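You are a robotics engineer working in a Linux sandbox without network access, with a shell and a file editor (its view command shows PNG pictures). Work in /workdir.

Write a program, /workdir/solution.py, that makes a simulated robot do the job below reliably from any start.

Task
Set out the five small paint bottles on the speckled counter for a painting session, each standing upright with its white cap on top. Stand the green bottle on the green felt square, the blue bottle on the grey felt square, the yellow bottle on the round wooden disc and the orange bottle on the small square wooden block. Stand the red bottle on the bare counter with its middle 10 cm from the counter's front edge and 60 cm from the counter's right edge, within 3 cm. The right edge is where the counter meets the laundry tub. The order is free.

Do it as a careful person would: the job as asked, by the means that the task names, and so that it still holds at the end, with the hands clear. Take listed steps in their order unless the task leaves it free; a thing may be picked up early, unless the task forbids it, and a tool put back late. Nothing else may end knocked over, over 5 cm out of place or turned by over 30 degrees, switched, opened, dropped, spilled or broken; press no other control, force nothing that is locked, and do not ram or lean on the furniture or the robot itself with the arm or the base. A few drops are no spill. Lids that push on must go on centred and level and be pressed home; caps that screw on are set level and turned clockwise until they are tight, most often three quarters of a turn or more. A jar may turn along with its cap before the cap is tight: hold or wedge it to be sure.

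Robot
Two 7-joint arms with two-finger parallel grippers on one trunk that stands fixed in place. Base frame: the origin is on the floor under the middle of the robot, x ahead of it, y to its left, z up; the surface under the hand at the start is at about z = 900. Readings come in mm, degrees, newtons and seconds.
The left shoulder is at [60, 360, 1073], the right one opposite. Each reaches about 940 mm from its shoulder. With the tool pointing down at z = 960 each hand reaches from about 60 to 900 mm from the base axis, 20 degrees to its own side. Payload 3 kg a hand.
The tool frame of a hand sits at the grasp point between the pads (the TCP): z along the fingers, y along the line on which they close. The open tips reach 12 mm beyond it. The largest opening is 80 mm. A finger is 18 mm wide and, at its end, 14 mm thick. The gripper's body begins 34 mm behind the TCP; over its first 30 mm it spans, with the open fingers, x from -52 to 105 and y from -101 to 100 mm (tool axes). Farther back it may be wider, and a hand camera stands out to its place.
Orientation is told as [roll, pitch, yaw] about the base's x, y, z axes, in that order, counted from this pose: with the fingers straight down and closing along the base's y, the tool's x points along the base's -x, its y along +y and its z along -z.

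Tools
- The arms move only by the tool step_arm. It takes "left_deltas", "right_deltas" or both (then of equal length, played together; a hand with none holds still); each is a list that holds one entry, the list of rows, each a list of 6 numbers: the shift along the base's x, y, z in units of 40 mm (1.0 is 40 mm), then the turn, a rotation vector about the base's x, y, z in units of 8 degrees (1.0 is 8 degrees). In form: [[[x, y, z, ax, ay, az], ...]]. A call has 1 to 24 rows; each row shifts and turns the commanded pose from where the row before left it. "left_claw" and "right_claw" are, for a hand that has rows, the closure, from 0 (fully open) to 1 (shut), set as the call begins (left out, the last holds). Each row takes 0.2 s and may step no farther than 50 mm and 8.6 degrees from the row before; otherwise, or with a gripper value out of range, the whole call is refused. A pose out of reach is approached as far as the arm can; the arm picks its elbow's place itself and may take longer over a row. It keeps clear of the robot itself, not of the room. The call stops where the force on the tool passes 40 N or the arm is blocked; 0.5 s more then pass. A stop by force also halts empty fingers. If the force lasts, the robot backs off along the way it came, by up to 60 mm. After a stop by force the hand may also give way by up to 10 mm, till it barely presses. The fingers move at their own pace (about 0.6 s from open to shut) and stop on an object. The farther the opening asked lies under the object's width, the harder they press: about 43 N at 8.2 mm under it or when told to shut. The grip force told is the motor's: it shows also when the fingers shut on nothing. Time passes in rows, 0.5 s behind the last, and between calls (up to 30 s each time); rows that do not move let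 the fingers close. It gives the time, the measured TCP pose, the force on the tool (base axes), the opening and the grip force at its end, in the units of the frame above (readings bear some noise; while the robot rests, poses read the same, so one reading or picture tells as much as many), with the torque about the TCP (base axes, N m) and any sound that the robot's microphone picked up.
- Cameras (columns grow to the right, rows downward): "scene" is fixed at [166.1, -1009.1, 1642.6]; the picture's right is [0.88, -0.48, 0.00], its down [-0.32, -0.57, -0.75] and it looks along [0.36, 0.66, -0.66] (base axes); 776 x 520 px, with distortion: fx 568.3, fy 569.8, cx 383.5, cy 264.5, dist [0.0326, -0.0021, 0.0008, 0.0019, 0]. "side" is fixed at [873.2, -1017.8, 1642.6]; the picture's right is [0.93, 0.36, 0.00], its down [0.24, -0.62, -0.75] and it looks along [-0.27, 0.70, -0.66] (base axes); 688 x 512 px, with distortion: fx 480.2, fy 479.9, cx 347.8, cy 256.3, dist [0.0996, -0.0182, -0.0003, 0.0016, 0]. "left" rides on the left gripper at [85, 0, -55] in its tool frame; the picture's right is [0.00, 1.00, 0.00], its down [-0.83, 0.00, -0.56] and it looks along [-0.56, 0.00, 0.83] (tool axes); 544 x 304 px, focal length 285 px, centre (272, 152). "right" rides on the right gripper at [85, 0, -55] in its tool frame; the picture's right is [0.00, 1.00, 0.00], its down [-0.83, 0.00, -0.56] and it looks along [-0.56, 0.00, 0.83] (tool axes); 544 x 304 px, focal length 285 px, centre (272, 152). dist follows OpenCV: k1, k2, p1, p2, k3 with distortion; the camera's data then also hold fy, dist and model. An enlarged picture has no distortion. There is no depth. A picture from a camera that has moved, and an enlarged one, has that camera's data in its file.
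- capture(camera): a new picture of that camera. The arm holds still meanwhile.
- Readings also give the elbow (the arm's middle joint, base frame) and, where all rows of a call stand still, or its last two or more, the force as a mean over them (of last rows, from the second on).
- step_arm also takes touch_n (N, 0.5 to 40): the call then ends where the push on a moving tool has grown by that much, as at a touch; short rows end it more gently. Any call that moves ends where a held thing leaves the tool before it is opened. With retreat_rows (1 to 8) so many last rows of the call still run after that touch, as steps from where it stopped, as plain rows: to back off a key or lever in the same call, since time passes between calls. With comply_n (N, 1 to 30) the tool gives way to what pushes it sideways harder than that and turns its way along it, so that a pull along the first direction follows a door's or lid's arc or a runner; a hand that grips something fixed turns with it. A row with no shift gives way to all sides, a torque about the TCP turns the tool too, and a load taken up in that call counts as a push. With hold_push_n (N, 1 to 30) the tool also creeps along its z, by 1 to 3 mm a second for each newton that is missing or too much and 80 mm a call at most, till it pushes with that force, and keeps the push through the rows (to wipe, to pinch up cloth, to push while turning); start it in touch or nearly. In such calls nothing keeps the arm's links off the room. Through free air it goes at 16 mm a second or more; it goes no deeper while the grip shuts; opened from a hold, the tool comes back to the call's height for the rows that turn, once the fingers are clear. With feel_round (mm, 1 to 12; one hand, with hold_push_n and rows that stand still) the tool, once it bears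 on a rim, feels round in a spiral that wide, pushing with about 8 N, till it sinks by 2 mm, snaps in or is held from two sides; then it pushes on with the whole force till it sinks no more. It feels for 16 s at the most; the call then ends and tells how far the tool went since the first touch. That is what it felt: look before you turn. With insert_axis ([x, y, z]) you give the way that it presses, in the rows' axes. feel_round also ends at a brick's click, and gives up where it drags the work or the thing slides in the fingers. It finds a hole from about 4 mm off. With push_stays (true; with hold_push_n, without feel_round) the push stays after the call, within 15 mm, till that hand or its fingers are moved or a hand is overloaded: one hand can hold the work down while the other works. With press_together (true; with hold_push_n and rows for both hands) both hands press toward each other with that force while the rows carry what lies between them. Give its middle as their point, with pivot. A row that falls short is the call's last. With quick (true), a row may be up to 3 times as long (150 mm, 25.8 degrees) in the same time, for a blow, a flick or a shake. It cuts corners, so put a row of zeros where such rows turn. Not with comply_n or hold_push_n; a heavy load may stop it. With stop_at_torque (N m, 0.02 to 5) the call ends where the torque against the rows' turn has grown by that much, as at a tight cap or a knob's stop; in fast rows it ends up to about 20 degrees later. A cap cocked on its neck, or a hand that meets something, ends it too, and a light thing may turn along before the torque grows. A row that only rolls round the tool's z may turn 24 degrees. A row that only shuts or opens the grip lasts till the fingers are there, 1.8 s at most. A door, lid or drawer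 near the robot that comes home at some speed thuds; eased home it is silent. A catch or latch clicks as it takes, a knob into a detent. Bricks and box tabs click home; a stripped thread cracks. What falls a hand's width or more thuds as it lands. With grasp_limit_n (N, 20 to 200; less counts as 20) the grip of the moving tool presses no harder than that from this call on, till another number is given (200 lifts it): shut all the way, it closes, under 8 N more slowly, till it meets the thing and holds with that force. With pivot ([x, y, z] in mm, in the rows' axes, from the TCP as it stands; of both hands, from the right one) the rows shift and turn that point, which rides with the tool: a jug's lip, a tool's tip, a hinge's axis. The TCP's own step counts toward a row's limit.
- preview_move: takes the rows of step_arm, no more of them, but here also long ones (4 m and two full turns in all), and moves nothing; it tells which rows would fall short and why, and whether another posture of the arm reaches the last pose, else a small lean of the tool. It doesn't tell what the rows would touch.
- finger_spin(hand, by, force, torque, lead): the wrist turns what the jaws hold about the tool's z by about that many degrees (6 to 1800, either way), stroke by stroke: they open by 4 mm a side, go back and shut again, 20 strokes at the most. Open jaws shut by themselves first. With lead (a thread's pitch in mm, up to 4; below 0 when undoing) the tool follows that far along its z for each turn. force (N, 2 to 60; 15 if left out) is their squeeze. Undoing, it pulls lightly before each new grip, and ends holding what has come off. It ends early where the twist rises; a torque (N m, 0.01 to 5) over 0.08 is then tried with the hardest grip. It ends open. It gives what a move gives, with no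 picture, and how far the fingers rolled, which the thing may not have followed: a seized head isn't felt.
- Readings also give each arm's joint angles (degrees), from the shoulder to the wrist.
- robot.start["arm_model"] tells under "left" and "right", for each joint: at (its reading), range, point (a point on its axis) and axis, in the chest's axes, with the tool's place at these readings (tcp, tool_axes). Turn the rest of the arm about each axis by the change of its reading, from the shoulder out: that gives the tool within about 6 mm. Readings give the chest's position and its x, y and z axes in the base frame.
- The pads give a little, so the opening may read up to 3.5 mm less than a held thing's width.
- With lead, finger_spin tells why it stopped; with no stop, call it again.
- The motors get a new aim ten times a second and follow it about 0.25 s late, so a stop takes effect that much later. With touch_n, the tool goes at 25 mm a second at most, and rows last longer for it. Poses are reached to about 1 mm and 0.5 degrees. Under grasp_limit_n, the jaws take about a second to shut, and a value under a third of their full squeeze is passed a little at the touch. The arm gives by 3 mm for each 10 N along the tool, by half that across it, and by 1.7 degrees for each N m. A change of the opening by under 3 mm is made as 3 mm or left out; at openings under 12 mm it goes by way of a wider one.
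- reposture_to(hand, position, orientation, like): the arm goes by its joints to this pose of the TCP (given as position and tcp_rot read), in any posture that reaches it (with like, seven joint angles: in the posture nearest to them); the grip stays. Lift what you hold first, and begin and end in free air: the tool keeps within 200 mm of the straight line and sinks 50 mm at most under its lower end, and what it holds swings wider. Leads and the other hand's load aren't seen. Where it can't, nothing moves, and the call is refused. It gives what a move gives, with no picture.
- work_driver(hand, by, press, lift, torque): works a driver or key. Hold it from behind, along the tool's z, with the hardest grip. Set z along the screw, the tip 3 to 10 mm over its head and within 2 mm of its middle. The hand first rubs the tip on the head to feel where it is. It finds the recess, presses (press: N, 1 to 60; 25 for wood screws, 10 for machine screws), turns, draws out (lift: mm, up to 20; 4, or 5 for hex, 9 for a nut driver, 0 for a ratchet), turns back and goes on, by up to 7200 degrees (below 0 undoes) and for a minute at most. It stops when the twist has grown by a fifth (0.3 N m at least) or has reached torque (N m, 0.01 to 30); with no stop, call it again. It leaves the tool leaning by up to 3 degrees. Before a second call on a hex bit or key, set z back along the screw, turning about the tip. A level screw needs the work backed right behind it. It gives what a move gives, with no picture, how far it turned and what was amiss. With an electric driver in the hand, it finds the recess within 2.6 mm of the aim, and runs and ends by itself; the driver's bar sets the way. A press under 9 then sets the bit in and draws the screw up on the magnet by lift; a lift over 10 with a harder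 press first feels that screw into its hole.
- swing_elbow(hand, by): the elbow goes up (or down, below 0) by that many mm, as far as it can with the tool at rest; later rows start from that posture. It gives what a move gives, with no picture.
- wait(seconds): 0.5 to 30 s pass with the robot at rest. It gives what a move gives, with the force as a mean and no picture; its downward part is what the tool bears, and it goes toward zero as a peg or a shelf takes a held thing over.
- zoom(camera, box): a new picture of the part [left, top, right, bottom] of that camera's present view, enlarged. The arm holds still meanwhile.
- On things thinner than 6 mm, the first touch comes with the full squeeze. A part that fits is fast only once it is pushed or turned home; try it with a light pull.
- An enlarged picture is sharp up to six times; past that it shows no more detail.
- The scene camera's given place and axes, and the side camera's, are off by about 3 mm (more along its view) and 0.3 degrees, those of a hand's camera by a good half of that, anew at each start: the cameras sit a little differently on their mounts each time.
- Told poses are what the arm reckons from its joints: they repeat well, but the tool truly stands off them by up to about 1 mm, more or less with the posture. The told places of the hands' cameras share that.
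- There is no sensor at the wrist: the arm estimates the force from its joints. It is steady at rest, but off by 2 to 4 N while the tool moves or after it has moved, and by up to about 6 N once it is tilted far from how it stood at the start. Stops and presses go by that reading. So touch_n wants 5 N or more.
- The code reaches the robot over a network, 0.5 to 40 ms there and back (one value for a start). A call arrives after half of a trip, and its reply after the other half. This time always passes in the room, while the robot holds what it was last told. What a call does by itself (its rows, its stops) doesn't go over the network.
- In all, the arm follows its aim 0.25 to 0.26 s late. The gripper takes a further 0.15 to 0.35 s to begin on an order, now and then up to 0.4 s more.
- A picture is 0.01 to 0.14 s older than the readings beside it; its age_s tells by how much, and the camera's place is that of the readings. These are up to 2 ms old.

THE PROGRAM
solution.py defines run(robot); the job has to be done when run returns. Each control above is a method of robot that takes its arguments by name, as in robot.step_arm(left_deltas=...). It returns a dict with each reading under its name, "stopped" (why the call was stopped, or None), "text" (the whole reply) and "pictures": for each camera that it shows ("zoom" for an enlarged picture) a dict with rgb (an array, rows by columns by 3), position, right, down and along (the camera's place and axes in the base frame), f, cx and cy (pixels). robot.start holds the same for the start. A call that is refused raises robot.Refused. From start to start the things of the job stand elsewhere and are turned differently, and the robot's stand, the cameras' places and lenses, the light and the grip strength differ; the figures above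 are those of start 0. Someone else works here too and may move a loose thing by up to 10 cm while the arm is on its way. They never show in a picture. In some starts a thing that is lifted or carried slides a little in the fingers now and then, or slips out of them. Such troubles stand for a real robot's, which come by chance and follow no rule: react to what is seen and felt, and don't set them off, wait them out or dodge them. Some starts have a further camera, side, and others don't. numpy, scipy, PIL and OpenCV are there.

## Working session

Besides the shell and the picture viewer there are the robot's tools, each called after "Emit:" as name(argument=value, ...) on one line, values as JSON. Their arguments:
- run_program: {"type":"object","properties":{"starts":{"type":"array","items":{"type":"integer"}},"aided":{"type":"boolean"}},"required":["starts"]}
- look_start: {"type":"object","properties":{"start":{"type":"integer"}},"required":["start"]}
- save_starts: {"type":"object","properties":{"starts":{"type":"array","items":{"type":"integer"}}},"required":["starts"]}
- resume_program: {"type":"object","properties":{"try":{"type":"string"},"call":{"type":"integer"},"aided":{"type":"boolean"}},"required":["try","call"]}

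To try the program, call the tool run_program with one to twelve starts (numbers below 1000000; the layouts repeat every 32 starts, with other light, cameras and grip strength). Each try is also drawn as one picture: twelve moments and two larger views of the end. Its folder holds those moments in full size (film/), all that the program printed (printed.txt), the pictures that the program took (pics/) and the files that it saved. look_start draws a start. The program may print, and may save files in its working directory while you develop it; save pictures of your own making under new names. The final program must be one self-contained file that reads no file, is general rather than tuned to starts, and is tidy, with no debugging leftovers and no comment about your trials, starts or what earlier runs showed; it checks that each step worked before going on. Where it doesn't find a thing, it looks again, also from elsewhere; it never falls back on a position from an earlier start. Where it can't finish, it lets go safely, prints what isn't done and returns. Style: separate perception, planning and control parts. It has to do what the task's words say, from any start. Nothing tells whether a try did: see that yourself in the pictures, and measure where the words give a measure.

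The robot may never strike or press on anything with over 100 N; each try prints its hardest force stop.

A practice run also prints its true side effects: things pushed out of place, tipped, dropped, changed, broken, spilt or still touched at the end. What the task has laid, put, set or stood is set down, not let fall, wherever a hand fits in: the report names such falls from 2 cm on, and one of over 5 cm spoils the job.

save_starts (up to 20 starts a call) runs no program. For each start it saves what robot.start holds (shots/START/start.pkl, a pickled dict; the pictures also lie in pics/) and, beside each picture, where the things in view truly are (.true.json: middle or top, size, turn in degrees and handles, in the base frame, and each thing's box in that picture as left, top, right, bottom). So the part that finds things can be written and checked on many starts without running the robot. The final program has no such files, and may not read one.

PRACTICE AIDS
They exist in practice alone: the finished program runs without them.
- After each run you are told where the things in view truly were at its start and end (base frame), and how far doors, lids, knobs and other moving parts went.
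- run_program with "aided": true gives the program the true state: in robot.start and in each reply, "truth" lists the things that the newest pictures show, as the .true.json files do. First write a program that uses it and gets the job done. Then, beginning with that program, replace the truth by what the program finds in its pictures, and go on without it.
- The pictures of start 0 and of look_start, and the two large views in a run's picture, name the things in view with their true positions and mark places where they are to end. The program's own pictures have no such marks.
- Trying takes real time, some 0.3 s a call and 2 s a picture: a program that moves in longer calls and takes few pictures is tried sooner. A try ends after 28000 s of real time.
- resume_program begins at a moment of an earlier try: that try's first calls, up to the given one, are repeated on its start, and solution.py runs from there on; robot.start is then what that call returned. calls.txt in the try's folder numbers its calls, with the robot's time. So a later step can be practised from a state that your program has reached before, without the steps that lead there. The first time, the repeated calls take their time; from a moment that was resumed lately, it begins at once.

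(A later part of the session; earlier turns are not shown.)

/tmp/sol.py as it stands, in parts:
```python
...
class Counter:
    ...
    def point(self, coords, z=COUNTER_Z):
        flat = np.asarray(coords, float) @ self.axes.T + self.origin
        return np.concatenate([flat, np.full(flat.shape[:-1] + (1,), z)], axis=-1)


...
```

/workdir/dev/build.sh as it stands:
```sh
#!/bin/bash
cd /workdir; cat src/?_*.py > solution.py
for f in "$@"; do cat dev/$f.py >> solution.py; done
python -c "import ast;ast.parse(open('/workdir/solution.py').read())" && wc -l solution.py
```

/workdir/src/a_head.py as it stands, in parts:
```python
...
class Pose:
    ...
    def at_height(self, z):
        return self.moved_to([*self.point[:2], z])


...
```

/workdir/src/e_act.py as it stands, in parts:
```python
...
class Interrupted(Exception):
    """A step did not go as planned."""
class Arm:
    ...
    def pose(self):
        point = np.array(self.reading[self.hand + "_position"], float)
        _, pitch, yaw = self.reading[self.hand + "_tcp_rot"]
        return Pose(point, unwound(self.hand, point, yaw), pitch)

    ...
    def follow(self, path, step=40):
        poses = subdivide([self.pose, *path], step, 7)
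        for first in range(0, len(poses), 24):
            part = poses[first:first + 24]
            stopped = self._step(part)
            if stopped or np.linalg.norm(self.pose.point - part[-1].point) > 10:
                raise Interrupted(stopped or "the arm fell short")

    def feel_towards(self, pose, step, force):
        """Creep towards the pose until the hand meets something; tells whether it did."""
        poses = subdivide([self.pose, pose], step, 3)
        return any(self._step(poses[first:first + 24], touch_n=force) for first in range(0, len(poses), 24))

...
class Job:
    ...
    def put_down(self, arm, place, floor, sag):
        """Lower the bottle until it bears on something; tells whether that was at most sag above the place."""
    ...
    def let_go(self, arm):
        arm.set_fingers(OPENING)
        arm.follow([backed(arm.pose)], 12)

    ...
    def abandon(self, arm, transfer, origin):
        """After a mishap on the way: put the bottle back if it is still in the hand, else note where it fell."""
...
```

```bash
cd /workdir && cat src/e_act.py; cat dev/tail.py dev/lg.sh dev/sc_topple.py dev/sc_move.py
```

```text
# --------------------------------------------------------------------------------------------
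# Control: one arm
# --------------------------------------------------------------------------------------------

class Interrupted(Exception):
    """A step did not go as planned."""


class Arm:
    def __init__(self, robot, hand):
        self.robot, self.hand = robot, hand
        self.reading = robot.start

    @property
    def pose(self):
        point = np.array(self.reading[self.hand + "_position"], float)
        _, pitch, yaw = self.reading[self.hand + "_tcp_rot"]
        return Pose(point, unwound(self.hand, point, yaw), pitch)

    @property
    def opening(self):
        return self.reading[self.hand + "_width"]

    @property
    def holding(self):
        return 15 < self.opening < 50

    def _rows(self, poses, most_turn=8.4):
        """The rows that lead through the poses; a turn too great for one row is made up in the next."""
        point = self.pose.point
        turn = Rotation.from_euler("xyz", self.reading[self.hand + "_tcp_rot"], degrees=True)
        rows = []
        for pose in poses:
            twist = (Rotation.from_matrix(pose.matrix) * turn.inv()).as_rotvec(degrees=True)
            twist *= most_turn / max(np.linalg.norm(twist), most_turn)
            rows.append([*((pose.point - point) / 40), *(twist / 8)])
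            point, turn = pose.point, Rotation.from_rotvec(twist, degrees=True) * turn
        return {self.hand + "_deltas": [np.array(rows).tolist()]}

    def reaches(self, path):
        """Whether the arm can follow the whole path from where it is."""
        poses = subdivide([self.pose, *path], 300, 45)
        while len(poses) > 24:
            corners = [np.linalg.norm(a.point - 2 * b.point + c.point) + abs(c.yaw - a.yaw) + flat_distance(a.point, c.point) / 10
                       for a, b, c in zip(poses, poses[1:], poses[2:])]
            del poses[int(np.argmin(corners)) + 1]
        try:
            return "fall short" not in self.robot.preview_move(**self._rows(poses, 180))["text"]
        except self.robot.Refused:
            return False

    def _step(self, poses, **options):
        try:
            self.reading = self.robot.step_arm(**self._rows(poses), **options)
        except self.robot.Refused as refusal:
            raise Interrupted(f"a move was refused: {refusal}") from None
        return self.reading["stopped"]

    def follow(self, path, step=40):
        poses = subdivide([self.pose, *path], step, 7)
        for first in range(0, len(poses), 24):
            part = poses[first:first + 24]
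            stopped = self._step(part)
            if stopped or np.linalg.norm(self.pose.point - part[-1].point) > 10:
                raise Interrupted(stopped or "the arm fell short")

    def feel_towards(self, pose, step, force):
        """Creep towards the pose until the hand meets something; tells whether it did."""
        poses = subdivide([self.pose, pose], step, 3)
        return any(self._step(poses[first:first + 24], touch_n=force) for first in range(0, len(poses), 24))

    def set_fingers(self, opening):
        self.reading = self.robot.step_arm(**{self.hand + "_deltas": [[[0.0] * 6]], self.hand + "_claw": 1 - opening / 80})
        self.pause(0.5)

    def pause(self, seconds):
        self.reading = self.robot.wait(seconds=seconds)

    def look(self):
        picture = self.robot.capture(camera=self.hand)["pictures"][self.hand]
        return View(picture, self.hand, self.pose, self.opening)


# --------------------------------------------------------------------------------------------
# Control: the job
# --------------------------------------------------------------------------------------------

ATTEMPTS = 24       # transfers of one bottle, before it is given up


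class Job:
    def __init__(self, robot):
        self.arms = {hand: Arm(robot, hand) for hand in SIDES}
        self.scene = None
        self.span = (0, 0)          # the stretch of v that the survey covered
        self.attempts = Tally()
        self.barred = []            # hand poses at which a step has failed
        self.doubted = set()        # things that are not where they were believed to be
        self.cleared = set()        # things that were doubted for nothing since the last bottle was set down
        self.dropped = set()        # bottles that have yet to be set down properly

    # ---- getting about

    def use(self, hand):
        """This arm, with the other one out of its way."""
        for arm in self.arms.values():
            parked = parking_pose(arm.hand)
            if arm.hand != hand and np.linalg.norm(arm.pose.point - parked.point) > 30:
                arm.follow(travel(arm.hand, arm.pose, parked))
        return self.arms[hand]

    def look_from_above(self, counter, v):
        """A view of the counter's front strip at v, or None if no arm gets there."""
        for hand, pose in lookouts(counter, v):
            arm = self.use(hand)
            path = travel(hand, arm.pose, pose)
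            if arm.reaches(path):
                if arm.opening < OPENING - 5:
                    arm.set_fingers(OPENING)
                arm.follow(path)
                return arm.look()
        return None

    # ---- the survey

    def survey(self):
        """Find the counter's edges, the job's things and the clutter; if any is missing, again from elsewhere."""
        for steps in (2, 2.5, 1.25):
            self.sweep(steps * SURVEY_STEP)
            if self.scene.corner_found and not self.doubted:
                return

    def sweep(self, offset):
        """Look along the counter, from a point beside the right shoulder to its right end and then leftwards."""
        views = []
        counter = self.find_counter(views)
        middle = counter.coords(shoulder("right"))[1] + offset
        corner = None
        for v in np.arange(middle, middle - 1600, -SURVEY_STEP):
            if not add_view(views, self.look_from_above(counter, v)):
                break
            counter = find_front_edge(views) or counter
            corner = find_corner(views, counter)
            if corner and corner.coords(views[-1].origin)[1] < 130:
                break

        things = {}
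        for v in np.arange(middle + SURVEY_STEP, middle + 1600, SURVEY_STEP):
            if not add_view(views, self.look_from_above(counter, v)):
                break
            things = find_things(views, counter, [name for name in MODELS if name not in things], things)
            if len(things) == len(MODELS) and all(counter.coords(t.middle)[1] < v - 90 for t in things.values()):
                break

        counter = find_front_edge(views) or counter
        corner = find_corner(views, counter)
        counter = corner or counter
        things = find_things(views, counter, MODELS, things)
        things = find_things(views, counter, set(MODELS) - set(things), things, fallen_too=True)
        self.scene = Scene(counter, Clutter(views, counter, things.values()), things, corner is not None)
        covered = [counter.coords(view.origin)[1] for view in views]
        self.span = (min(covered), max(covered))
        self.doubted = set(MODELS) - set(things)

    def find_counter(self, views):
        for x in (520, 680, 380):
            for hand, arm in self.arms.items():
                for y in (200, 280):
                    arm.follow(travel(hand, arm.pose, Pose(np.array([x, y * SIDES[hand], COUNTER_Z + 320]), 0, 15)))
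                    add_view(views, arm.look())
            counter = find_front_edge(views)
            if counter:
                return counter
        raise Interrupted("the counter's front edge was not found")

    # ---- keeping track

    def check(self, views, focus=(), held=None):
        """Hold the beliefs against fresh views: refit the things in focus and note those that are not there."""
        things = self.scene.things
        for name in sorted(things, key=lambda name: name not in focus):
            if held and name == held.name:
                continue
            others = [held if held and thing.name == held.name else thing for thing in self.scene.others(name)]
            evidence = Evidence(views, others)
            if name in focus:
                fitted = evidence.refine(things[name])
                if evidence.confirms(fitted) and flat_distance(fitted.middle, things[name].middle) < 15:
                    things[name] = fitted
                else:
                    self.doubted.add(name)
            elif name not in self.cleared and evidence.refutes(things[name]):
                fitted = evidence.refine(things[name], steps=(3, 1.5))
                if evidence.refutes(fitted) or flat_distance(fitted.middle, things[name].middle) > 15:
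                    self.doubted.add(name)

    def insist(self, views, focus=(), held=None):
        self.check(views, focus, held)
        if self.doubted:
            raise Interrupted("not where expected: " + ", ".join(sorted(self.doubted)))

    def find_again(self):
        """Look for the doubted things round where they were, and then all along the counter."""
        scene = self.scene
        lately = [scene.counter.coords(scene.things[name].middle)[1] for name in self.doubted & set(scene.things)]
        near = {round(v / 45) * 45 + offset for v in lately for offset in (-90, 0, 90)}
        views = []
        for stops in (near, np.arange(self.span[0] + SURVEY_STEP / 2, self.span[1], SURVEY_STEP)):
            if self.doubted and len(stops):
                views += filter(None, (self.look_from_above(scene.counter, v) for v in sorted(stops)))
                unmoved = self.doubted & set(scene.things) - self.dropped
                self.doubted -= unmoved
                self.check(views, unmoved)
                self.cleared |= unmoved - self.doubted
                known = {name: thing for name, thing in scene.things.items() if name not in self.doubted}
                scene.things = find_things(views, scene.counter, self.doubted, known, fallen_too=True)
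                self.doubted -= set(scene.things)
        self.doubted = set()
        if any(scene.clutter.distance(thing.middle[None])[0] < 0 for thing in scene.things.values()):
            self.survey()

    def inspect(self):
        """Look over all the job's things and measure them afresh."""
        scene = self.scene
        vs = [scene.counter.coords(thing.middle)[1] for thing in scene.things.values()]
        stops = np.linspace(min(vs), max(vs), int((max(vs) - min(vs)) / 150) + 2) if vs else []
        self.cleared = set()
        self.check(list(filter(None, (self.look_from_above(scene.counter, v) for v in stops))), list(scene.things))

    # ---- one transfer

    def choose(self):
        """The best next transfer that an arm can really make, or None."""
        names = [name for name in sorted(self.unfinished(), key=self.attempts.__getitem__)
                 if self.attempts[name] < ATTEMPTS and name in self.scene.things and self.scene.goal(name) is not None]
        movable = [name for name in PLACES if self.attempts[name] < ATTEMPTS / 2]
        return next(filter(None, map(self.first_in_reach, proposals(self.scene, names, movable, self.barred))), None)

    def first_in_reach(self, options):
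        beyond = set()
        for _, transfer in options:
            pick, place = ((transfer.hand, *pose.point.round(), pose.yaw, pose.pitch) for pose in (transfer.pick, transfer.place))
            if len(beyond) > 20:
                break
            if pick not in beyond and place not in beyond:
                arm = self.use(transfer.hand)
                way_in = transfer.reach_in(arm.pose)
                if arm.reaches(way_in + transfer.reach_out()):
                    return transfer
                if arm.reaches(way_in):
                    beyond.add(place)
                else:
                    beyond.add(pick)
                    self.barred.append(transfer.pick)
        return None

    def pick_up(self, arm, transfer):
        """Close in on the bottle, looking twice on the way, and grip it."""
        name, pick = transfer.name, transfer.pick
        planned = self.scene.things[name]
        if abs(arm.opening - OPENING) > 4:
            arm.set_fingers(OPENING)
        arm.follow(travel(arm.hand, arm.pose, backed(pick))[:-1])
        self.insist([arm.look()])
        arm.follow([backed(pick)], 25)
        self.insist([arm.look()], [name])
        bottle = self.scene.things[name]
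        turn = 0 if bottle.upright else wrapped(bottle.pose.yaw - planned.pose.yaw)
        pick = Pose(transfer.grip.point_on(bottle), pick.yaw + turn, pick.pitch)
        if self.scene.hand_room([pick, backed(pick)], name).min() < TIGHTEST:
            self.barred.append(transfer.pick)
            raise Interrupted("seen from close by, there is no room for the hand")
        arm.follow([backed(pick)], 10)
        for _ in range(2):
            if not arm.feel_towards(pick, 5, 8):
                break
        if np.linalg.norm(arm.pose.point - pick.point) > 6:
            self.barred.append(pick)
            self.doubted.add(name)
            raise Interrupted("something is in the hand's way")
        arm.set_fingers(0)
        if not 27 < arm.opening < (36 if bottle.upright else 48):
            self.doubted.add(name)
            raise Interrupted("the fingers did not close on the bottle's body")

    def carry_over(self, arm, transfer):
        """Lift the bottle and bring it above its place, watching the way; returns the pose that puts it down."""
        name, place = transfer.name, transfer.place
        goal = self.scene.goal(name)
        support = [PLACES[name]] if PLACES[name] and goal is not None and flat_distance(goal, place.point) < 1 else []
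        arm.follow([arm.pose.at_height(transfer.carry[0].point[2])], 12)
        legs = [transfer.carry[first:first + 9] for first in range(1, len(transfer.carry), 9)]
        for leg in legs:
            arm.follow(leg, 20)
            view = arm.look()
            held = Evidence([view], self.scene.others(name)).refine(transfer.grip.bottle(name, arm.pose), [Evidence.Z])
            try:
                self.insist([view], support if leg is legs[-1] else [], held)
            except Interrupted:
                self.barred += [place] * bool(self.doubted & set(support))
                raise
        return place.moved_to(self.scene.goal(name) + transfer.grip.along * UP) if support else place

    def put_down(self, arm, place, floor, sag):
        """Lower the bottle until it bears on something; tells whether that was at most sag above the place."""
        arm.follow([place.at_height(max(arm.pose.point[2], place.point[2])), place.at_height(place.point[2] + 40)], 10)
        for _ in range(2):
            arm.feel_towards(place.at_height(floor - 6), 2, 6)
            if not arm.holding:
                raise Interrupted("the bottle slipped out")
            if arm.pose.point[2] < place.point[2] + sag:
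                return True
        return False

    def let_go(self, arm):
        arm.set_fingers(OPENING)
        arm.follow([backed(arm.pose)], 12)

    def move_bottle(self, transfer):
        name, grip, arm = transfer.name, transfer.grip, self.use(transfer.hand)
        self.pick_up(arm, transfer)
        origin, width = arm.pose, arm.opening
        try:
            place = self.carry_over(arm, transfer)
            floor = place.point[2] - (level_under(place.point, self.scene.others(name)) - COUNTER_Z)
            if not self.put_down(arm, place, floor, 13 if arm.opening > width - 1 else 36):
                self.barred.append(place)
                raise Interrupted("something is in the hand's way")
        except Interrupted:
            self.abandon(arm, transfer, origin)
            raise
        self.scene.things[name] = settled(grip.bottle(name, place))
        self.dropped.discard(name)
        self.cleared = set()
        self.let_go(arm)
        self.check([arm.look()], [name])

    def abandon(self, arm, transfer, origin):
        """After a mishap on the way: put the bottle back if it is still in the hand, else note where it fell."""
        name = transfer.name
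        self.doubted.add(name)
        arm.pause(1.0)
        if arm.holding:
            reached = int(np.argmin([flat_distance(pose.point, arm.pose.point) for pose in transfer.carry]))
            try:
                arm.follow([arm.pose.at_height(transfer.carry[0].point[2])] + transfer.carry[reached::-1], 15)
                self.put_down(arm, origin, origin.point[2], 36)
                return
            except Interrupted:
                arm.pause(1.0)
        if not arm.holding:
            self.dropped.add(name)
        self.scene.things[name] = Thing(name, Pose(np.r_[arm.pose.point[:2], COUNTER_Z]))

    def withdraw(self):
        """Bring both hands up empty; what one still holds is first lowered until it stands."""
        for hand, arm in self.arms.items():
            if arm.holding:
                arm.feel_towards(arm.pose.at_height(COUNTER_Z + 20), 2, 6)
                self.let_go(arm)
            if overhead(hand, arm.pose).point[2] > arm.pose.point[2] + 5:
                arm.follow([backed(arm.pose), overhead(hand, backed(arm.pose))], 20)

    # ---- the whole job

    def unfinished(self):
        return [name for name in PLACES if not self.scene or name in self.dropped or not self.scene.in_place(name)]

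    def work(self):
        inspected = False
        for _ in range(ATTEMPTS * len(PLACES)):
            try:
                if not self.scene:
                    self.survey()
                if self.doubted:
                    self.find_again()
                transfer = self.choose()
                if transfer:
                    inspected = False
                    self.attempts[transfer.name] += 1
                    self.move_bottle(transfer)
                elif inspected:
                    return
                else:
                    self.inspect()
                    self.doubted |= set(MODELS) - set(self.scene.things)
                    inspected = True
            except Interrupted as trouble:
                print("Interrupted:", trouble)
                with suppress(Interrupted):
                    self.withdraw()
        self.withdraw()


def run(robot):
    job = Job(robot)
    try:
        job.work()
    except Interrupted as trouble:
        print("Stopped:", trouble)
    for name in job.unfinished():
        print(f"Not done: the {name} bottle is not known to stand on its place.")
    if not job.unfinished():
        print("All five bottles stand on their places.")


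# ======== development harness (never part of the final file) ========
import time as _t, pickle as _p, traceback as _tb
_LOG=None
def _log(*a):
    _LOG.write(' '.join(str(x) for x in a)+'\n'); _LOG.flush()
def _fp(p): return '[%.0f %.0f %.0f y%.0f p%.0f]'%(*p.point,p.yaw,p.pitch)
_shots=[]; _J=[]
class _Spy:
    def __init__(s,r): s.r=r; s.start=r.start; s.Refused=r.Refused; s.n=0; s.clock=0
    def __getattr__(s,k):
        f=getattr(s.r,k)
        def g(**kw):
            s.n+=1
            r=f(**kw); s.clock=r.get('clock',s.clock)
            if k=='step_arm':
                h='left' if 'left_deltas' in kw else 'right'
                _log('   #%d t%.0f'%(s.n,s.clock),h,len(kw[h+'_deltas'][0]),'rows',{a:b for a,b in kw.items() if 'deltas' not in a} or '','->',r[h+'_position'],r[h+'_tcp_rot'],'w',r[h+'_width'],'F',r[h+'_wrist_force'],r['stopped'] or '',[l for l in r['text'].split('\n') if 'heard' in l or 'short' in l] or '')
            elif k=='preview_move' and 'fall short' in r['text']: _log('   #%d pv'%s.n,list(kw)[0],r['text'][:220].replace('\n',' | '))
            elif k=='capture':
                h=kw['camera']; a=_J[0].arms[h]; p=a.pose
                _shots.append(dict(n=s.n,hand=h,pic=r['pictures'][h],pose=(p.point,p.yaw,p.pitch),width=a.opening,truth=r.get('truth'),
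                   things={k:(t.pose.point,t.pose.yaw,t.pose.pitch) for k,t in _J[0].scene.things.items()} if _J[0].scene else None))
                _log('   #%d shot %d'%(s.n,len(_shots)-1),h)
            return r
        return g
def _wrap(cls,name,before=None,after=None):
    f=getattr(cls,name)
    def g(self,*a,**k):
        if before: before(self,*a,**k)
        t=_t.process_time(); r=f(self,*a,**k)
        if after: after(self,r,_t.process_time()-t)
        return r
    setattr(cls,name,g)
def _things(j): return ' '.join('%s(%.0f,%.0f,z%.0f,y%.0f,p%.0f)'%(k,*j.scene.counter.coords(t.middle),t.pose.point[2],t.pose.yaw,t.pose.pitch) for k,t in j.scene.things.items())
def _after_survey(j,r,t):
    _log('SURVEY cpu %.0f'%t,j.scene.counter,j.scene.corner_found,j.span,_things(j))
    cv2.imwrite('heights.png',cv2.applyColorMap(np.uint8(j.scene.clutter.heights[30:130,30:330][::-1,::-1]/200*255),cv2.COLORMAP_TURBO))
    _p.dump(dict(origin=j.scene.counter.origin,heading=j.scene.counter.heading,heights=j.scene.clutter.heights,things={k:(t.pose.point,t.pose.yaw,t.pose.pitch) for k,t in j.scene.things.items()}),open('scene.pkl','wb'))
_wrap(Job,'survey',after=_after_survey)
_wrap(Job,'find_again',before=lambda j:_log('FIND_AGAIN',j.doubted),after=lambda j,r,t:_log('FOUND cpu %.0f'%t,_things(j)))
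_wrap(Job,'inspect',after=lambda j,r,t:_log('INSPECTED',j.doubted,_things(j)))
_wrap(Job,"choose",after=lambda j,r,t:_log("CHOSE cpu %.1f"%t,r and (r.name,r.hand,"G%.0f,%.0f"%(r.grip.along,r.grip.pitch),_fp(r.pick),_fp(r.place),'z%.0f'%r.carry[0].point[2],j.scene.hand_room([r.pick,r.place],r.name).round())))
_run=run
def run(robot):
    global _LOG,print
    _LOG=open('log.txt','w'); import builtins
    def print(*a): builtins.print(*a); _log('PRINT',*a)
    _init=Job.__init__
    def init(s,r): _init(s,r); _J[:]=[s]; _prepare(s,r)
    Job.__init__=init
    t0=_t.process_time(); spy=_Spy(robot)
    try: _run(spy)
    except Exception: print(_tb.format_exc())
    finally:
        Job.__init__=_init
        print('calls',spy.n,'shots',len(_shots),'clock',spy.clock,'cpu %.0f'%(_t.process_time()-t0))
        for s in _shots: s['pic']=dict(s['pic'],rgb=cv2.imencode('.png',s['pic']['rgb'])[1])
        _p.dump(_shots,open('shots.pkl','wb')); _shots.clear()
def _prepare(job,robot): pass
#!/bin/bash
# short log: only bottles that are not upright are listed
grep -v "^   #" /workdir/runs/$1/log.txt | python -c "
import sys,re
for l in sys.stdin:
    l=l.rstrip()
    if l.split(' ')[0] in('SURVEY','FOUND','INSPECTED'):
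        n=len(re.findall(r',z\d+,',l)); l=l.split(' green felt')[0][:30]+' n=%d '%n+' '.join(x for x in re.findall(r'\w+\([^()]*,z[^()]*\)',l) if not x.endswith(',p0)'))
    print(l.replace('array','').replace('Grip(along=','G(').replace(' pitch=','')[:170])"

# scenario: let the first two bottles fall over on their way
_rng=None; _left=[0]
def _prepare(job,robot):
    global _rng
    _rng=np.random.default_rng(int(abs(robot.start['left_position'][0]*10))); _left[0]=2
_carry=Job.carry_over
def _drop(self,arm,transfer):
    if _left[0] and transfer.grip.pitch>-40 and self.scene.things[transfer.name].upright and self.attempts[transfer.name]==1 and _rng.random()<0.7:
        _left[0]-=1
        arm.follow([arm.pose.at_height(transfer.carry[0].point[2])],12)
        k=int(len(transfer.carry)*_rng.uniform(.3,1)); arm.follow(transfer.carry[:max(k,1)],20)
        a=_rng.uniform(0,2*np.pi); p=arm.pose
        arm.reading=arm.robot.step_arm(**{arm.hand+'_deltas':[[[0,0,0,.8*np.cos(a),.8*np.sin(a),0]]*3]})
        arm.set_fingers(80)
        arm.follow([p.at_height(p.point[2]+30)],10); arm.set_fingers(0)
        _log('STAGED drop',transfer.name); raise Interrupted('staged drop')
    return _carry(self,arm,transfer)
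Job.carry_over=_drop

# scenario: three things are believed to be somewhere else than they are
def _shift(j,r,t):
    rng=np.random.default_rng(int(abs(j.scene.counter.origin[1]*10))); sc=j.scene
    for name in rng.permutation(list(MODELS))[:3]:
        t=sc.things[name]
        for _ in range(200):
            n=t.nudged(np.r_[direction(rng.uniform(0,360))*rng.uniform(12,100),0,0])
            gap=min(flat_distance(n.middle,o.middle)-o.model.radius-n.model.radius for o in sc.others(name))
            if gap>10 and sc.counter.coords(n.middle)[0]>n.model.radius and sc.clutter.distance(n.middle[None])[0]>n.model.radius+10:
                sc.things[str(name)]=n; print('STAGED move',name,(n.middle-t.middle)[:2].round()); break
_wrap(Job,'survey',after=_shift)
```

```bash
cd /workdir && dev/lg.sh 014_start125; echo ------; dev/lg.sh 014_start126; echo -----; dev/lg.sh 014_start119
```

```text
SURVEY cpu 18 Counter(origin=a n=9 
CHOSE cpu 0.5 ('green', 'left', 'G73,0', '[516 247 973 y-10 p0]', '[678 320 979 y-10 p0]', 'z1024', ([62., 24.]))
CHOSE cpu 0.7 ('yellow', 'right', 'G73,0', '[530 -200 973 y-20 p0]', '[576 -298 981 y-50 p0]', 'z1026', ([23., 25.]))
CHOSE cpu 0.6 ('orange', 'right', 'G73,0', '[603 -213 973 y30 p0]', '[551 -71 997 y30 p0]', 'z1042', ([15., 68.]))
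CHOSE cpu 0.6 ('blue', 'left', 'G73,-15', '[652 229 973 y50 p-15]', '[554 344 979 y80 p-15]', 'z1024', ([36., 22.]))
CHOSE cpu 0.5 ('red', 'right', 'G73,0', '[579 20 973 y30 p0]', '[588 -141 973 y-20 p0]', 'z1018', ([38.,  7.]))
PRINT Interrupted: stopped in row 4 (right hand): the held thing left the tool; the commanded pose is now the measured one
FIND_AGAIN {'red'}
FOUND cpu 3 n=9 red(131,694,z916,y300,p90)
CHOSE cpu 0.8 ('orange', 'right', 'G73,0', '[553 -71 997 y60 p0]', '[550 -191 973 y60 p0]', 'z1042', ([65., 33.]))
CHOSE cpu 2.9 ('red', 'right', 'G68,-90', '[620 -50 920 y-32 p0]', '[579 56 920 y40 p0]', 'z965', ([-3., 67.]))
CHOSE cpu 0.1 ('red', 'left', 'G68,-50', '[580 55 920 y29 p40]', '[579 46 968 y20 p-50]', 'z1013', ([ 28., 113.]))
CHOSE cpu 0.6 ('orange', 'right', 'G73,0', '[550 -191 973 y50 p0]', '[552 -71 997 y50 p0]', 'z1042', ([35., 65.]))
CHOSE cpu 0.5 ('red', 'right', 'G73,0', '[578 46 973 y130 p0]', '[588 -141 973 y130 p0]', 'z1018', ([52., 11.]))
CHOSE cpu 0.0 None
INSPECTED set() n=9 
CHOSE cpu 0.0 None
PRINT All five bottles stand on their places.
PRINT calls 265 shots 65 clock 380.8 cpu 33
------
SURVEY cpu 20 Counter(origin=a n=9 
CHOSE cpu 0.7 ('yellow', 'right', 'G73,0', '[530 -199 973 y-20 p0]', '[521 -292 981 y-20 p0]', 'z1026', ([32., 23.]))
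CHOSE cpu 0.5 ('red', 'right', 'G73,0', '[564 12 973 y-20 p0]', '[579 -132 973 y-20 p0]', 'z1018', ([114.,  25.]))
PRINT Interrupted: stopped in row 5 (right hand): the held thing left the tool; the commanded pose is now the measured one
FIND_AGAIN {'red'}
FOUND cpu 2 n=9 
CHOSE cpu 0.7 ('red', 'right', 'G73,0', '[577 -19 973 y-20 p0]', '[579 -132 973 y-20 p0]', 'z1018', ([95., 25.]))
PRINT Interrupted: stopped in row 5 (right hand): the held thing left the tool; the commanded pose is now the measured one
FIND_AGAIN {'red'}
FOUND cpu 2 n=9 
CHOSE cpu 0.7 ('red', 'right', 'G73,0', '[580 -48 973 y-20 p0]', '[579 -132 973 y-20 p0]', 'z1018', ([75., 25.]))
PRINT Interrupted: something is in the hand's way
FIND_AGAIN {'red'}
FOUND cpu 2 n=9 
CHOSE cpu 0.7 ('blue', 'left', 'G73,0', '[667 233 973 y50 p0]', '[560 309 979 y50 p0]', 'z1024', ([32., 30.]))
CHOSE cpu 0.5 ('green', 'left', 'G73,0', '[518 218 973 y20 p0]', '[686 315 979 y0 p0]', 'z1024', ([44., 22.]))
CHOSE cpu 0.5 ('red', 'right', 'G73,0', '[577 -50 973 y-30 p0]', '[579 -132 973 y-50 p0]', 'z1018', ([80., 42.]))
PRINT Interrupted: stopped in row 2 (right hand): the held thing left the tool; the commanded pose is now the measured one
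FIND_AGAIN {'red'}
FOUND cpu 2 n=9 red(35,602,z916,y181,p90)
CHOSE cpu 0.2 ('red', 'left', 'G68,-50', '[495 -131 920 y-179 p40]', '[548 -40 968 y-100 p-50]', 'z1013', ([120.,  77.]))
CHOSE cpu 0.7 ('red', 'right', 'G73,0', '[547 -42 973 y-30 p0]', '[579 -132 973 y-50 p0]', 'z1018', ([109.,  42.]))
CHOSE cpu 0.1 ('orange', 'right', 'G73,0', '[606 -222 973 y-10 p0]', '[614 149 997 y-10 p0]', 'z1042', ([ 7., 93.]))
CHOSE cpu 0.0 None
INSPECTED set() n=9 
CHOSE cpu 0.0 None
PRINT All five bottles stand on their places.
PRINT calls 295 shots 70 clock 393.6 cpu 37
-----
SURVEY cpu 17 Counter(origin=a n=9 
CHOSE cpu 0.8 ('blue', 'left', 'G73,0', '[675 214 973 y-20 p0]', '[565 132 979 y-20 p0]', 'z1024', ([30., 58.]))
CHOSE cpu 0.7 ('yellow', 'right', 'G73,0', '[519 -181 973 y-30 p0]', '[528 -297 981 y-30 p0]', 'z1026', ([46., 31.]))
CHOSE cpu 0.4 ('red', 'right', 'G73,0', '[582 4 973 y80 p0]', '[578 -131 973 y80 p0]', 'z1018', ([55., 18.]))
CHOSE cpu 0.1 ('green', 'left', 'G73,0', '[527 235 973 y60 p0]', '[562 339 979 y90 p0]', 'z1024', ([39., 15.]))
CHOSE cpu 0.1 ('orange', 'left', 'G73,0', '[610 -192 973 y-20 p0]', '[664 318 997 y-20 p0]', 'z1042', ([18., 32.]))
PRINT Interrupted: stopped in row 10 (left hand): the held thing left the tool; the commanded pose is now the measured one
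FIND_AGAIN {'orange'}
FOUND cpu 3 n=9 
CHOSE cpu 0.1 ('orange', 'left', 'G73,0', '[661 -60 973 y-20 p0]', '[664 318 997 y-20 p0]', 'z1042', ([22., 32.]))
CHOSE cpu 0.0 None
INSPECTED set() n=9 
CHOSE cpu 0.0 None
PRINT All five bottles stand on their places.
PRINT calls 192 shots 49 clock 255.1 cpu 26
```

```bash
cd /workdir && grep -n -A32 "\[580 -48 973" runs/014_start126/log.txt | cut -c1-260; ls runs/014_start126 runs/014_start126/film; cat runs/014_start126/printed.txt | tail -20
```

```text
96:CHOSE cpu 0.7 ('red', 'right', 'G73,0', '[580 -48 973 y-20 p0]', '[579 -132 973 y-20 p0]', 'z1018', array([75., 25.]))
97-   #116 t150 right 5 rows  -> [579.7, -47.6, 1127.8] [0.1, 0.1, -20.0] w 60.2 F [1.1, -1.7, 1.6]  
98-   #117 shot 29 right
99-   #118 t151 right 4 rows  -> [579.3, -47.4, 1032.9] [0.1, 0.2, -20.0] w 60.2 F [1.0, -1.3, 2.8]  
100-   #119 shot 30 right
101-   #120 t152 right 1 rows  -> [581.5, -47.5, 1032.4] [-0.3, -0.1, -20.0] w 60.2 F [1.0, -2.1, 0.4]  
102-   #121 t155 right 12 rows {'touch_n': 8} -> [579.9, -47.4, 973.3] [0.2, -0.1, -20.0] w 60.2 F [0.9, 0.1, 1.1]  
103-   #122 t156 right 1 rows {'right_claw': 1.0} -> [579.9, -47.4, 973.3] [0.2, -0.1, -20.0] w 30.6 F [0.9, 0.0, 0.9]  
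104-   #124 t159 right 4 rows  -> [579.7, -47.5, 1018.0] [0.0, 0.0, -20.0] w 30.6 F [1.5, -2.3, -0.6]  
105-   #125 t160 right 6 rows  -> [579.0, -131.6, 1018.2] [0.0, 0.1, -20.0] w 30.6 F [0.4, -1.1, -1.4]  
106-   #126 shot 31 right
107-   #127 t162 right 2 rows  -> [579.1, -131.3, 1012.8] [-0.1, 0.1, -20.0] w 30.6 F [2.3, -1.2, 1.0]  
108-   #128 t164 right 23 rows {'touch_n': 6} -> [579.4, -131.7, 993.9] [-0.1, 0.0, -19.9] w 24.0 F [-0.2, -2.5, 2.5] stopped in row 12 (right hand): the force on the tool changed by as much as was asked; the commanded pose now lies on the row's line, as far a
109-   #129 t166 right 14 rows {'touch_n': 6} -> [579.4, -131.7, 993.8] [-0.1, 0.0, -19.9] w 24.0 F [-0.8, -2.3, 2.0] stopped in row 3 (right hand): the force on the tool changed by as much as was asked; the commanded pose now lies on the row's line, as far al
110-   #131 t169 right 9 rows  -> [579.6, -47.2, 1018.0] [0.3, -0.4, -19.9] w 24.0 F [1.5, -2.3, 0.2]  
111-   #132 t170 right 2 rows  -> [579.8, -47.3, 1013.2] [-0.1, 0.1, -19.9] w 24.0 F [1.2, -0.6, 0.1]  
112-   #133 t173 right 23 rows {'touch_n': 6} -> [579.9, -47.7, 994.0] [0.0, 0.0, -19.9] w 24.0 F [2.9, -1.5, 0.0] stopped in row 13 (right hand): the force on the tool changed by as much as was asked; the commanded pose now lies on the row's line, as far alon
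113-PRINT Interrupted: something is in the hand's way
114-   #134 t174 right 24 rows {'touch_n': 6} -> [579.8, -47.7, 994.0] [-0.1, 0.1, -19.9] w 24.0 F [3.0, -1.5, 0.1] stopped in row 3 (right hand): the force on the tool changed by as much as was asked; the commanded pose now lies on the row's line, as far alon
115-   #135 t176 right 1 rows {'right_claw': 0.25} -> [579.8, -47.7, 994.0] [-0.1, 0.1, -19.9] w 60.0 F [2.9, -1.6, 0.3]  
116-   #137 t178 right 5 rows  -> [579.9, -47.7, 1053.7] [0.0, 0.1, -19.9] w 60.0 F [1.9, -1.8, -0.8]  
117-   #138 t179 right 4 rows  -> [579.8, -47.9, 1127.1] [0.0, 0.0, -19.9] w 60.0 F [2.0, -2.7, -0.4]  
118-FIND_AGAIN {'red'}
119-   #140 t181 right 6 rows  -> [550.2, -146.1, 1169.0] [0.0, 12.0, 0.0] w 60.0 F [1.4, -0.5, 1.1]  
120-   #141 shot 32 right
121-   #143 t183 right 5 rows  -> [550.7, -56.7, 1167.8] [-0.1, 12.1, 0.0] w 60.0 F [1.0, -0.8, 0.4]  
122-   #144 shot 33 right
123-   #145 t186 right 15 rows  -> [329.4, -500.7, 1250.0] [0.2, 0.0, 0.3] w 60.0 F [1.4, -1.4, 0.1]  
124-   #147 t190 left 16 rows  -> [549.6, 33.4, 1167.4] [0.1, 11.9, 0.5] w 80.0 F [-0.2, -0.5, -0.4]  
125-   #148 shot 34 left
126-FOUND cpu 2 green felt(209,1046,z900,y2,p0) grey felt(83,1041,z900,y12,p0) disc(43,440,z900,y0,p0) block(136,880,z900,y3,p0) yellow(44,440,z908,y0,p0) green(41,950,z900,y0,p0) blue(190,964,z900,y0,p0) orange(127,510,z900,y0,p0) red(98,682,z900,y0,p0)
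127-CHOSE cpu 0.7 ('blue', 'left', 'G73,0', '[667 233 973 y50 p0]', '[560 309 979 y50 p0]', 'z1024', array([32., 30.]))
128-   #150 t194 left 1 rows {'left_claw': 0.25} -> [549.6, 33.6, 1167.4] [0.1, 11.9, 0.5] w 60.0 F [0.0, -0.4, -0.5]  
runs/014_start126:
calls.txt
film
film.png
heights.png
log.txt
pics
printed.txt
scene.pkl
shots.pkl
solution.py

runs/014_start126/film:
00_0s.png
01_22s.png
02_43s.png
03_74s.png
04_93s.png
05_121s.png
06_148s.png
07_186s.png
08_221s.png
09_280s.png
10_330s.png
11_394s.png
Interrupted: stopped in row 5 (right hand): the held thing left the tool; the commanded pose is now the measured one
Interrupted: stopped in row 5 (right hand): the held thing left the tool; the commanded pose is now the measured one
Interrupted: something is in the hand's way
Interrupted: stopped in row 2 (right hand): the held thing left the tool; the commanded pose is now the measured one
All five bottles stand on their places.
calls 295 shots 70 clock 393.6 cpu 37
```

View /workdir/runs/014_start126/film.png

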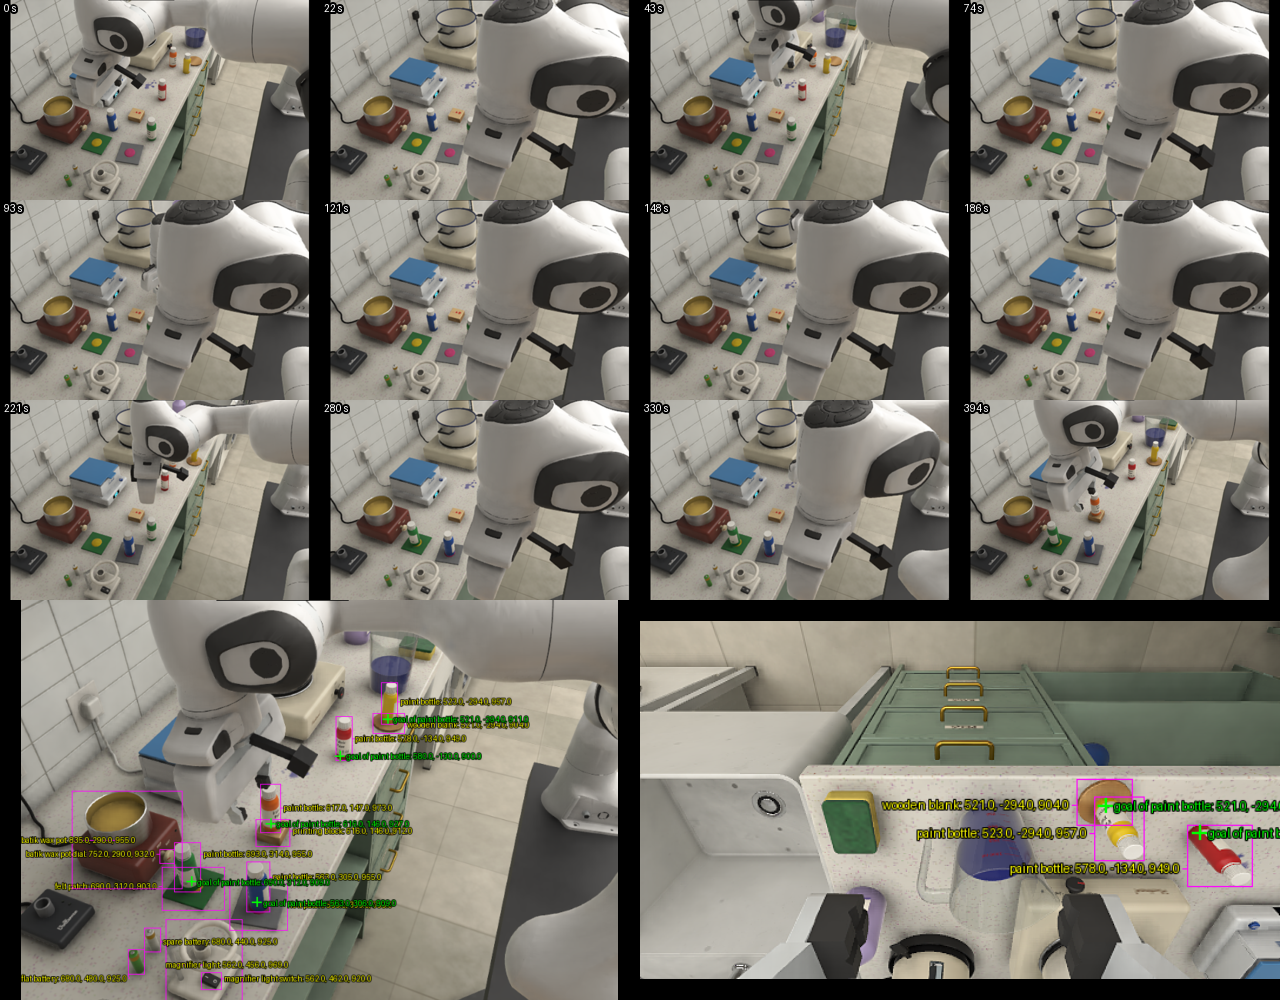

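```bash
cd /workdir && python - <<'E'
p='src/e_act.py'; s=open(p).read()
old=s[s.index("    def put_down(self"):s.index("    def let_go(self")]
new='''    def put_down(self, arm, place, floor, width):
        """Lower the bottle until it bears on something; tells whether that was its place.

        A bottle may have slid down a little, and by more if the fingers have closed further than this width.
        """
        arm.follow([place.at_height(max(arm.pose.point[2], place.point[2])), place.at_height(place.point[2] + 40)], 10)
        for _ in range(2):
            arm.feel_towards(place.at_height(floor - 6), 2, 6)
            if not arm.holding:
                raise Interrupted("the bottle slipped out")
            if arm.pose.point[2] < place.point[2] + (13 if arm.opening > width - 1 else 36):
                return True
        return False

'''
s=s.replace(old,new)
s=s.replace("if not self.put_down(arm, place, floor, 13 if arm.opening > width - 1 else 36):","if not self.put_down(arm, place, floor, width):")
s=s.replace("self.abandon(arm, transfer, origin)\n","self.abandon(arm, transfer, origin, width)\n")
s=s.replace("def abandon(self, arm, transfer, origin):","def abandon(self, arm, transfer, origin, width):")
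s=s.replace("self.put_down(arm, origin, origin.point[2], 36)","self.put_down(arm, origin, origin.point[2], width)")
open(p,'w').write(s)
E
cat dev/moves.py; dev/build.sh tail sc_topple
```

```text
"""things that moved between two shots although no hand was near them"""
import sys,glob,pickle,numpy as np
for d in sorted(sum((glob.glob('/workdir/runs/%s*'%a) for a in sys.argv[1:]),[])):
    sh=[s for s in pickle.load(open(d+'/shots.pkl','rb')) if s['truth']]; last={}
    for i,s in enumerate(sh):
        from collections import Counter; c=Counter(t['name'] for t in s['truth']); n=Counter()
        for t in s['truth']:
            n[t['name']]+=1; k=(t['name'],n[t['name']],c[t['name']])
            if 'centre' not in t or (c[t['name']]>1 and t['name'] not in('paint bottle','felt patch')): continue
            p=np.array(t['centre'])
            if k in last and np.linalg.norm(p-last[k])>5 and not any(np.linalg.norm((sh[j]['pose'][0]-last[k])[:2])<40 for j in range(max(0,i-2),i+1)):
                print(d[14:],'shot',i,k,last[k],p)
            last[k]=p
1471 solution.py
```

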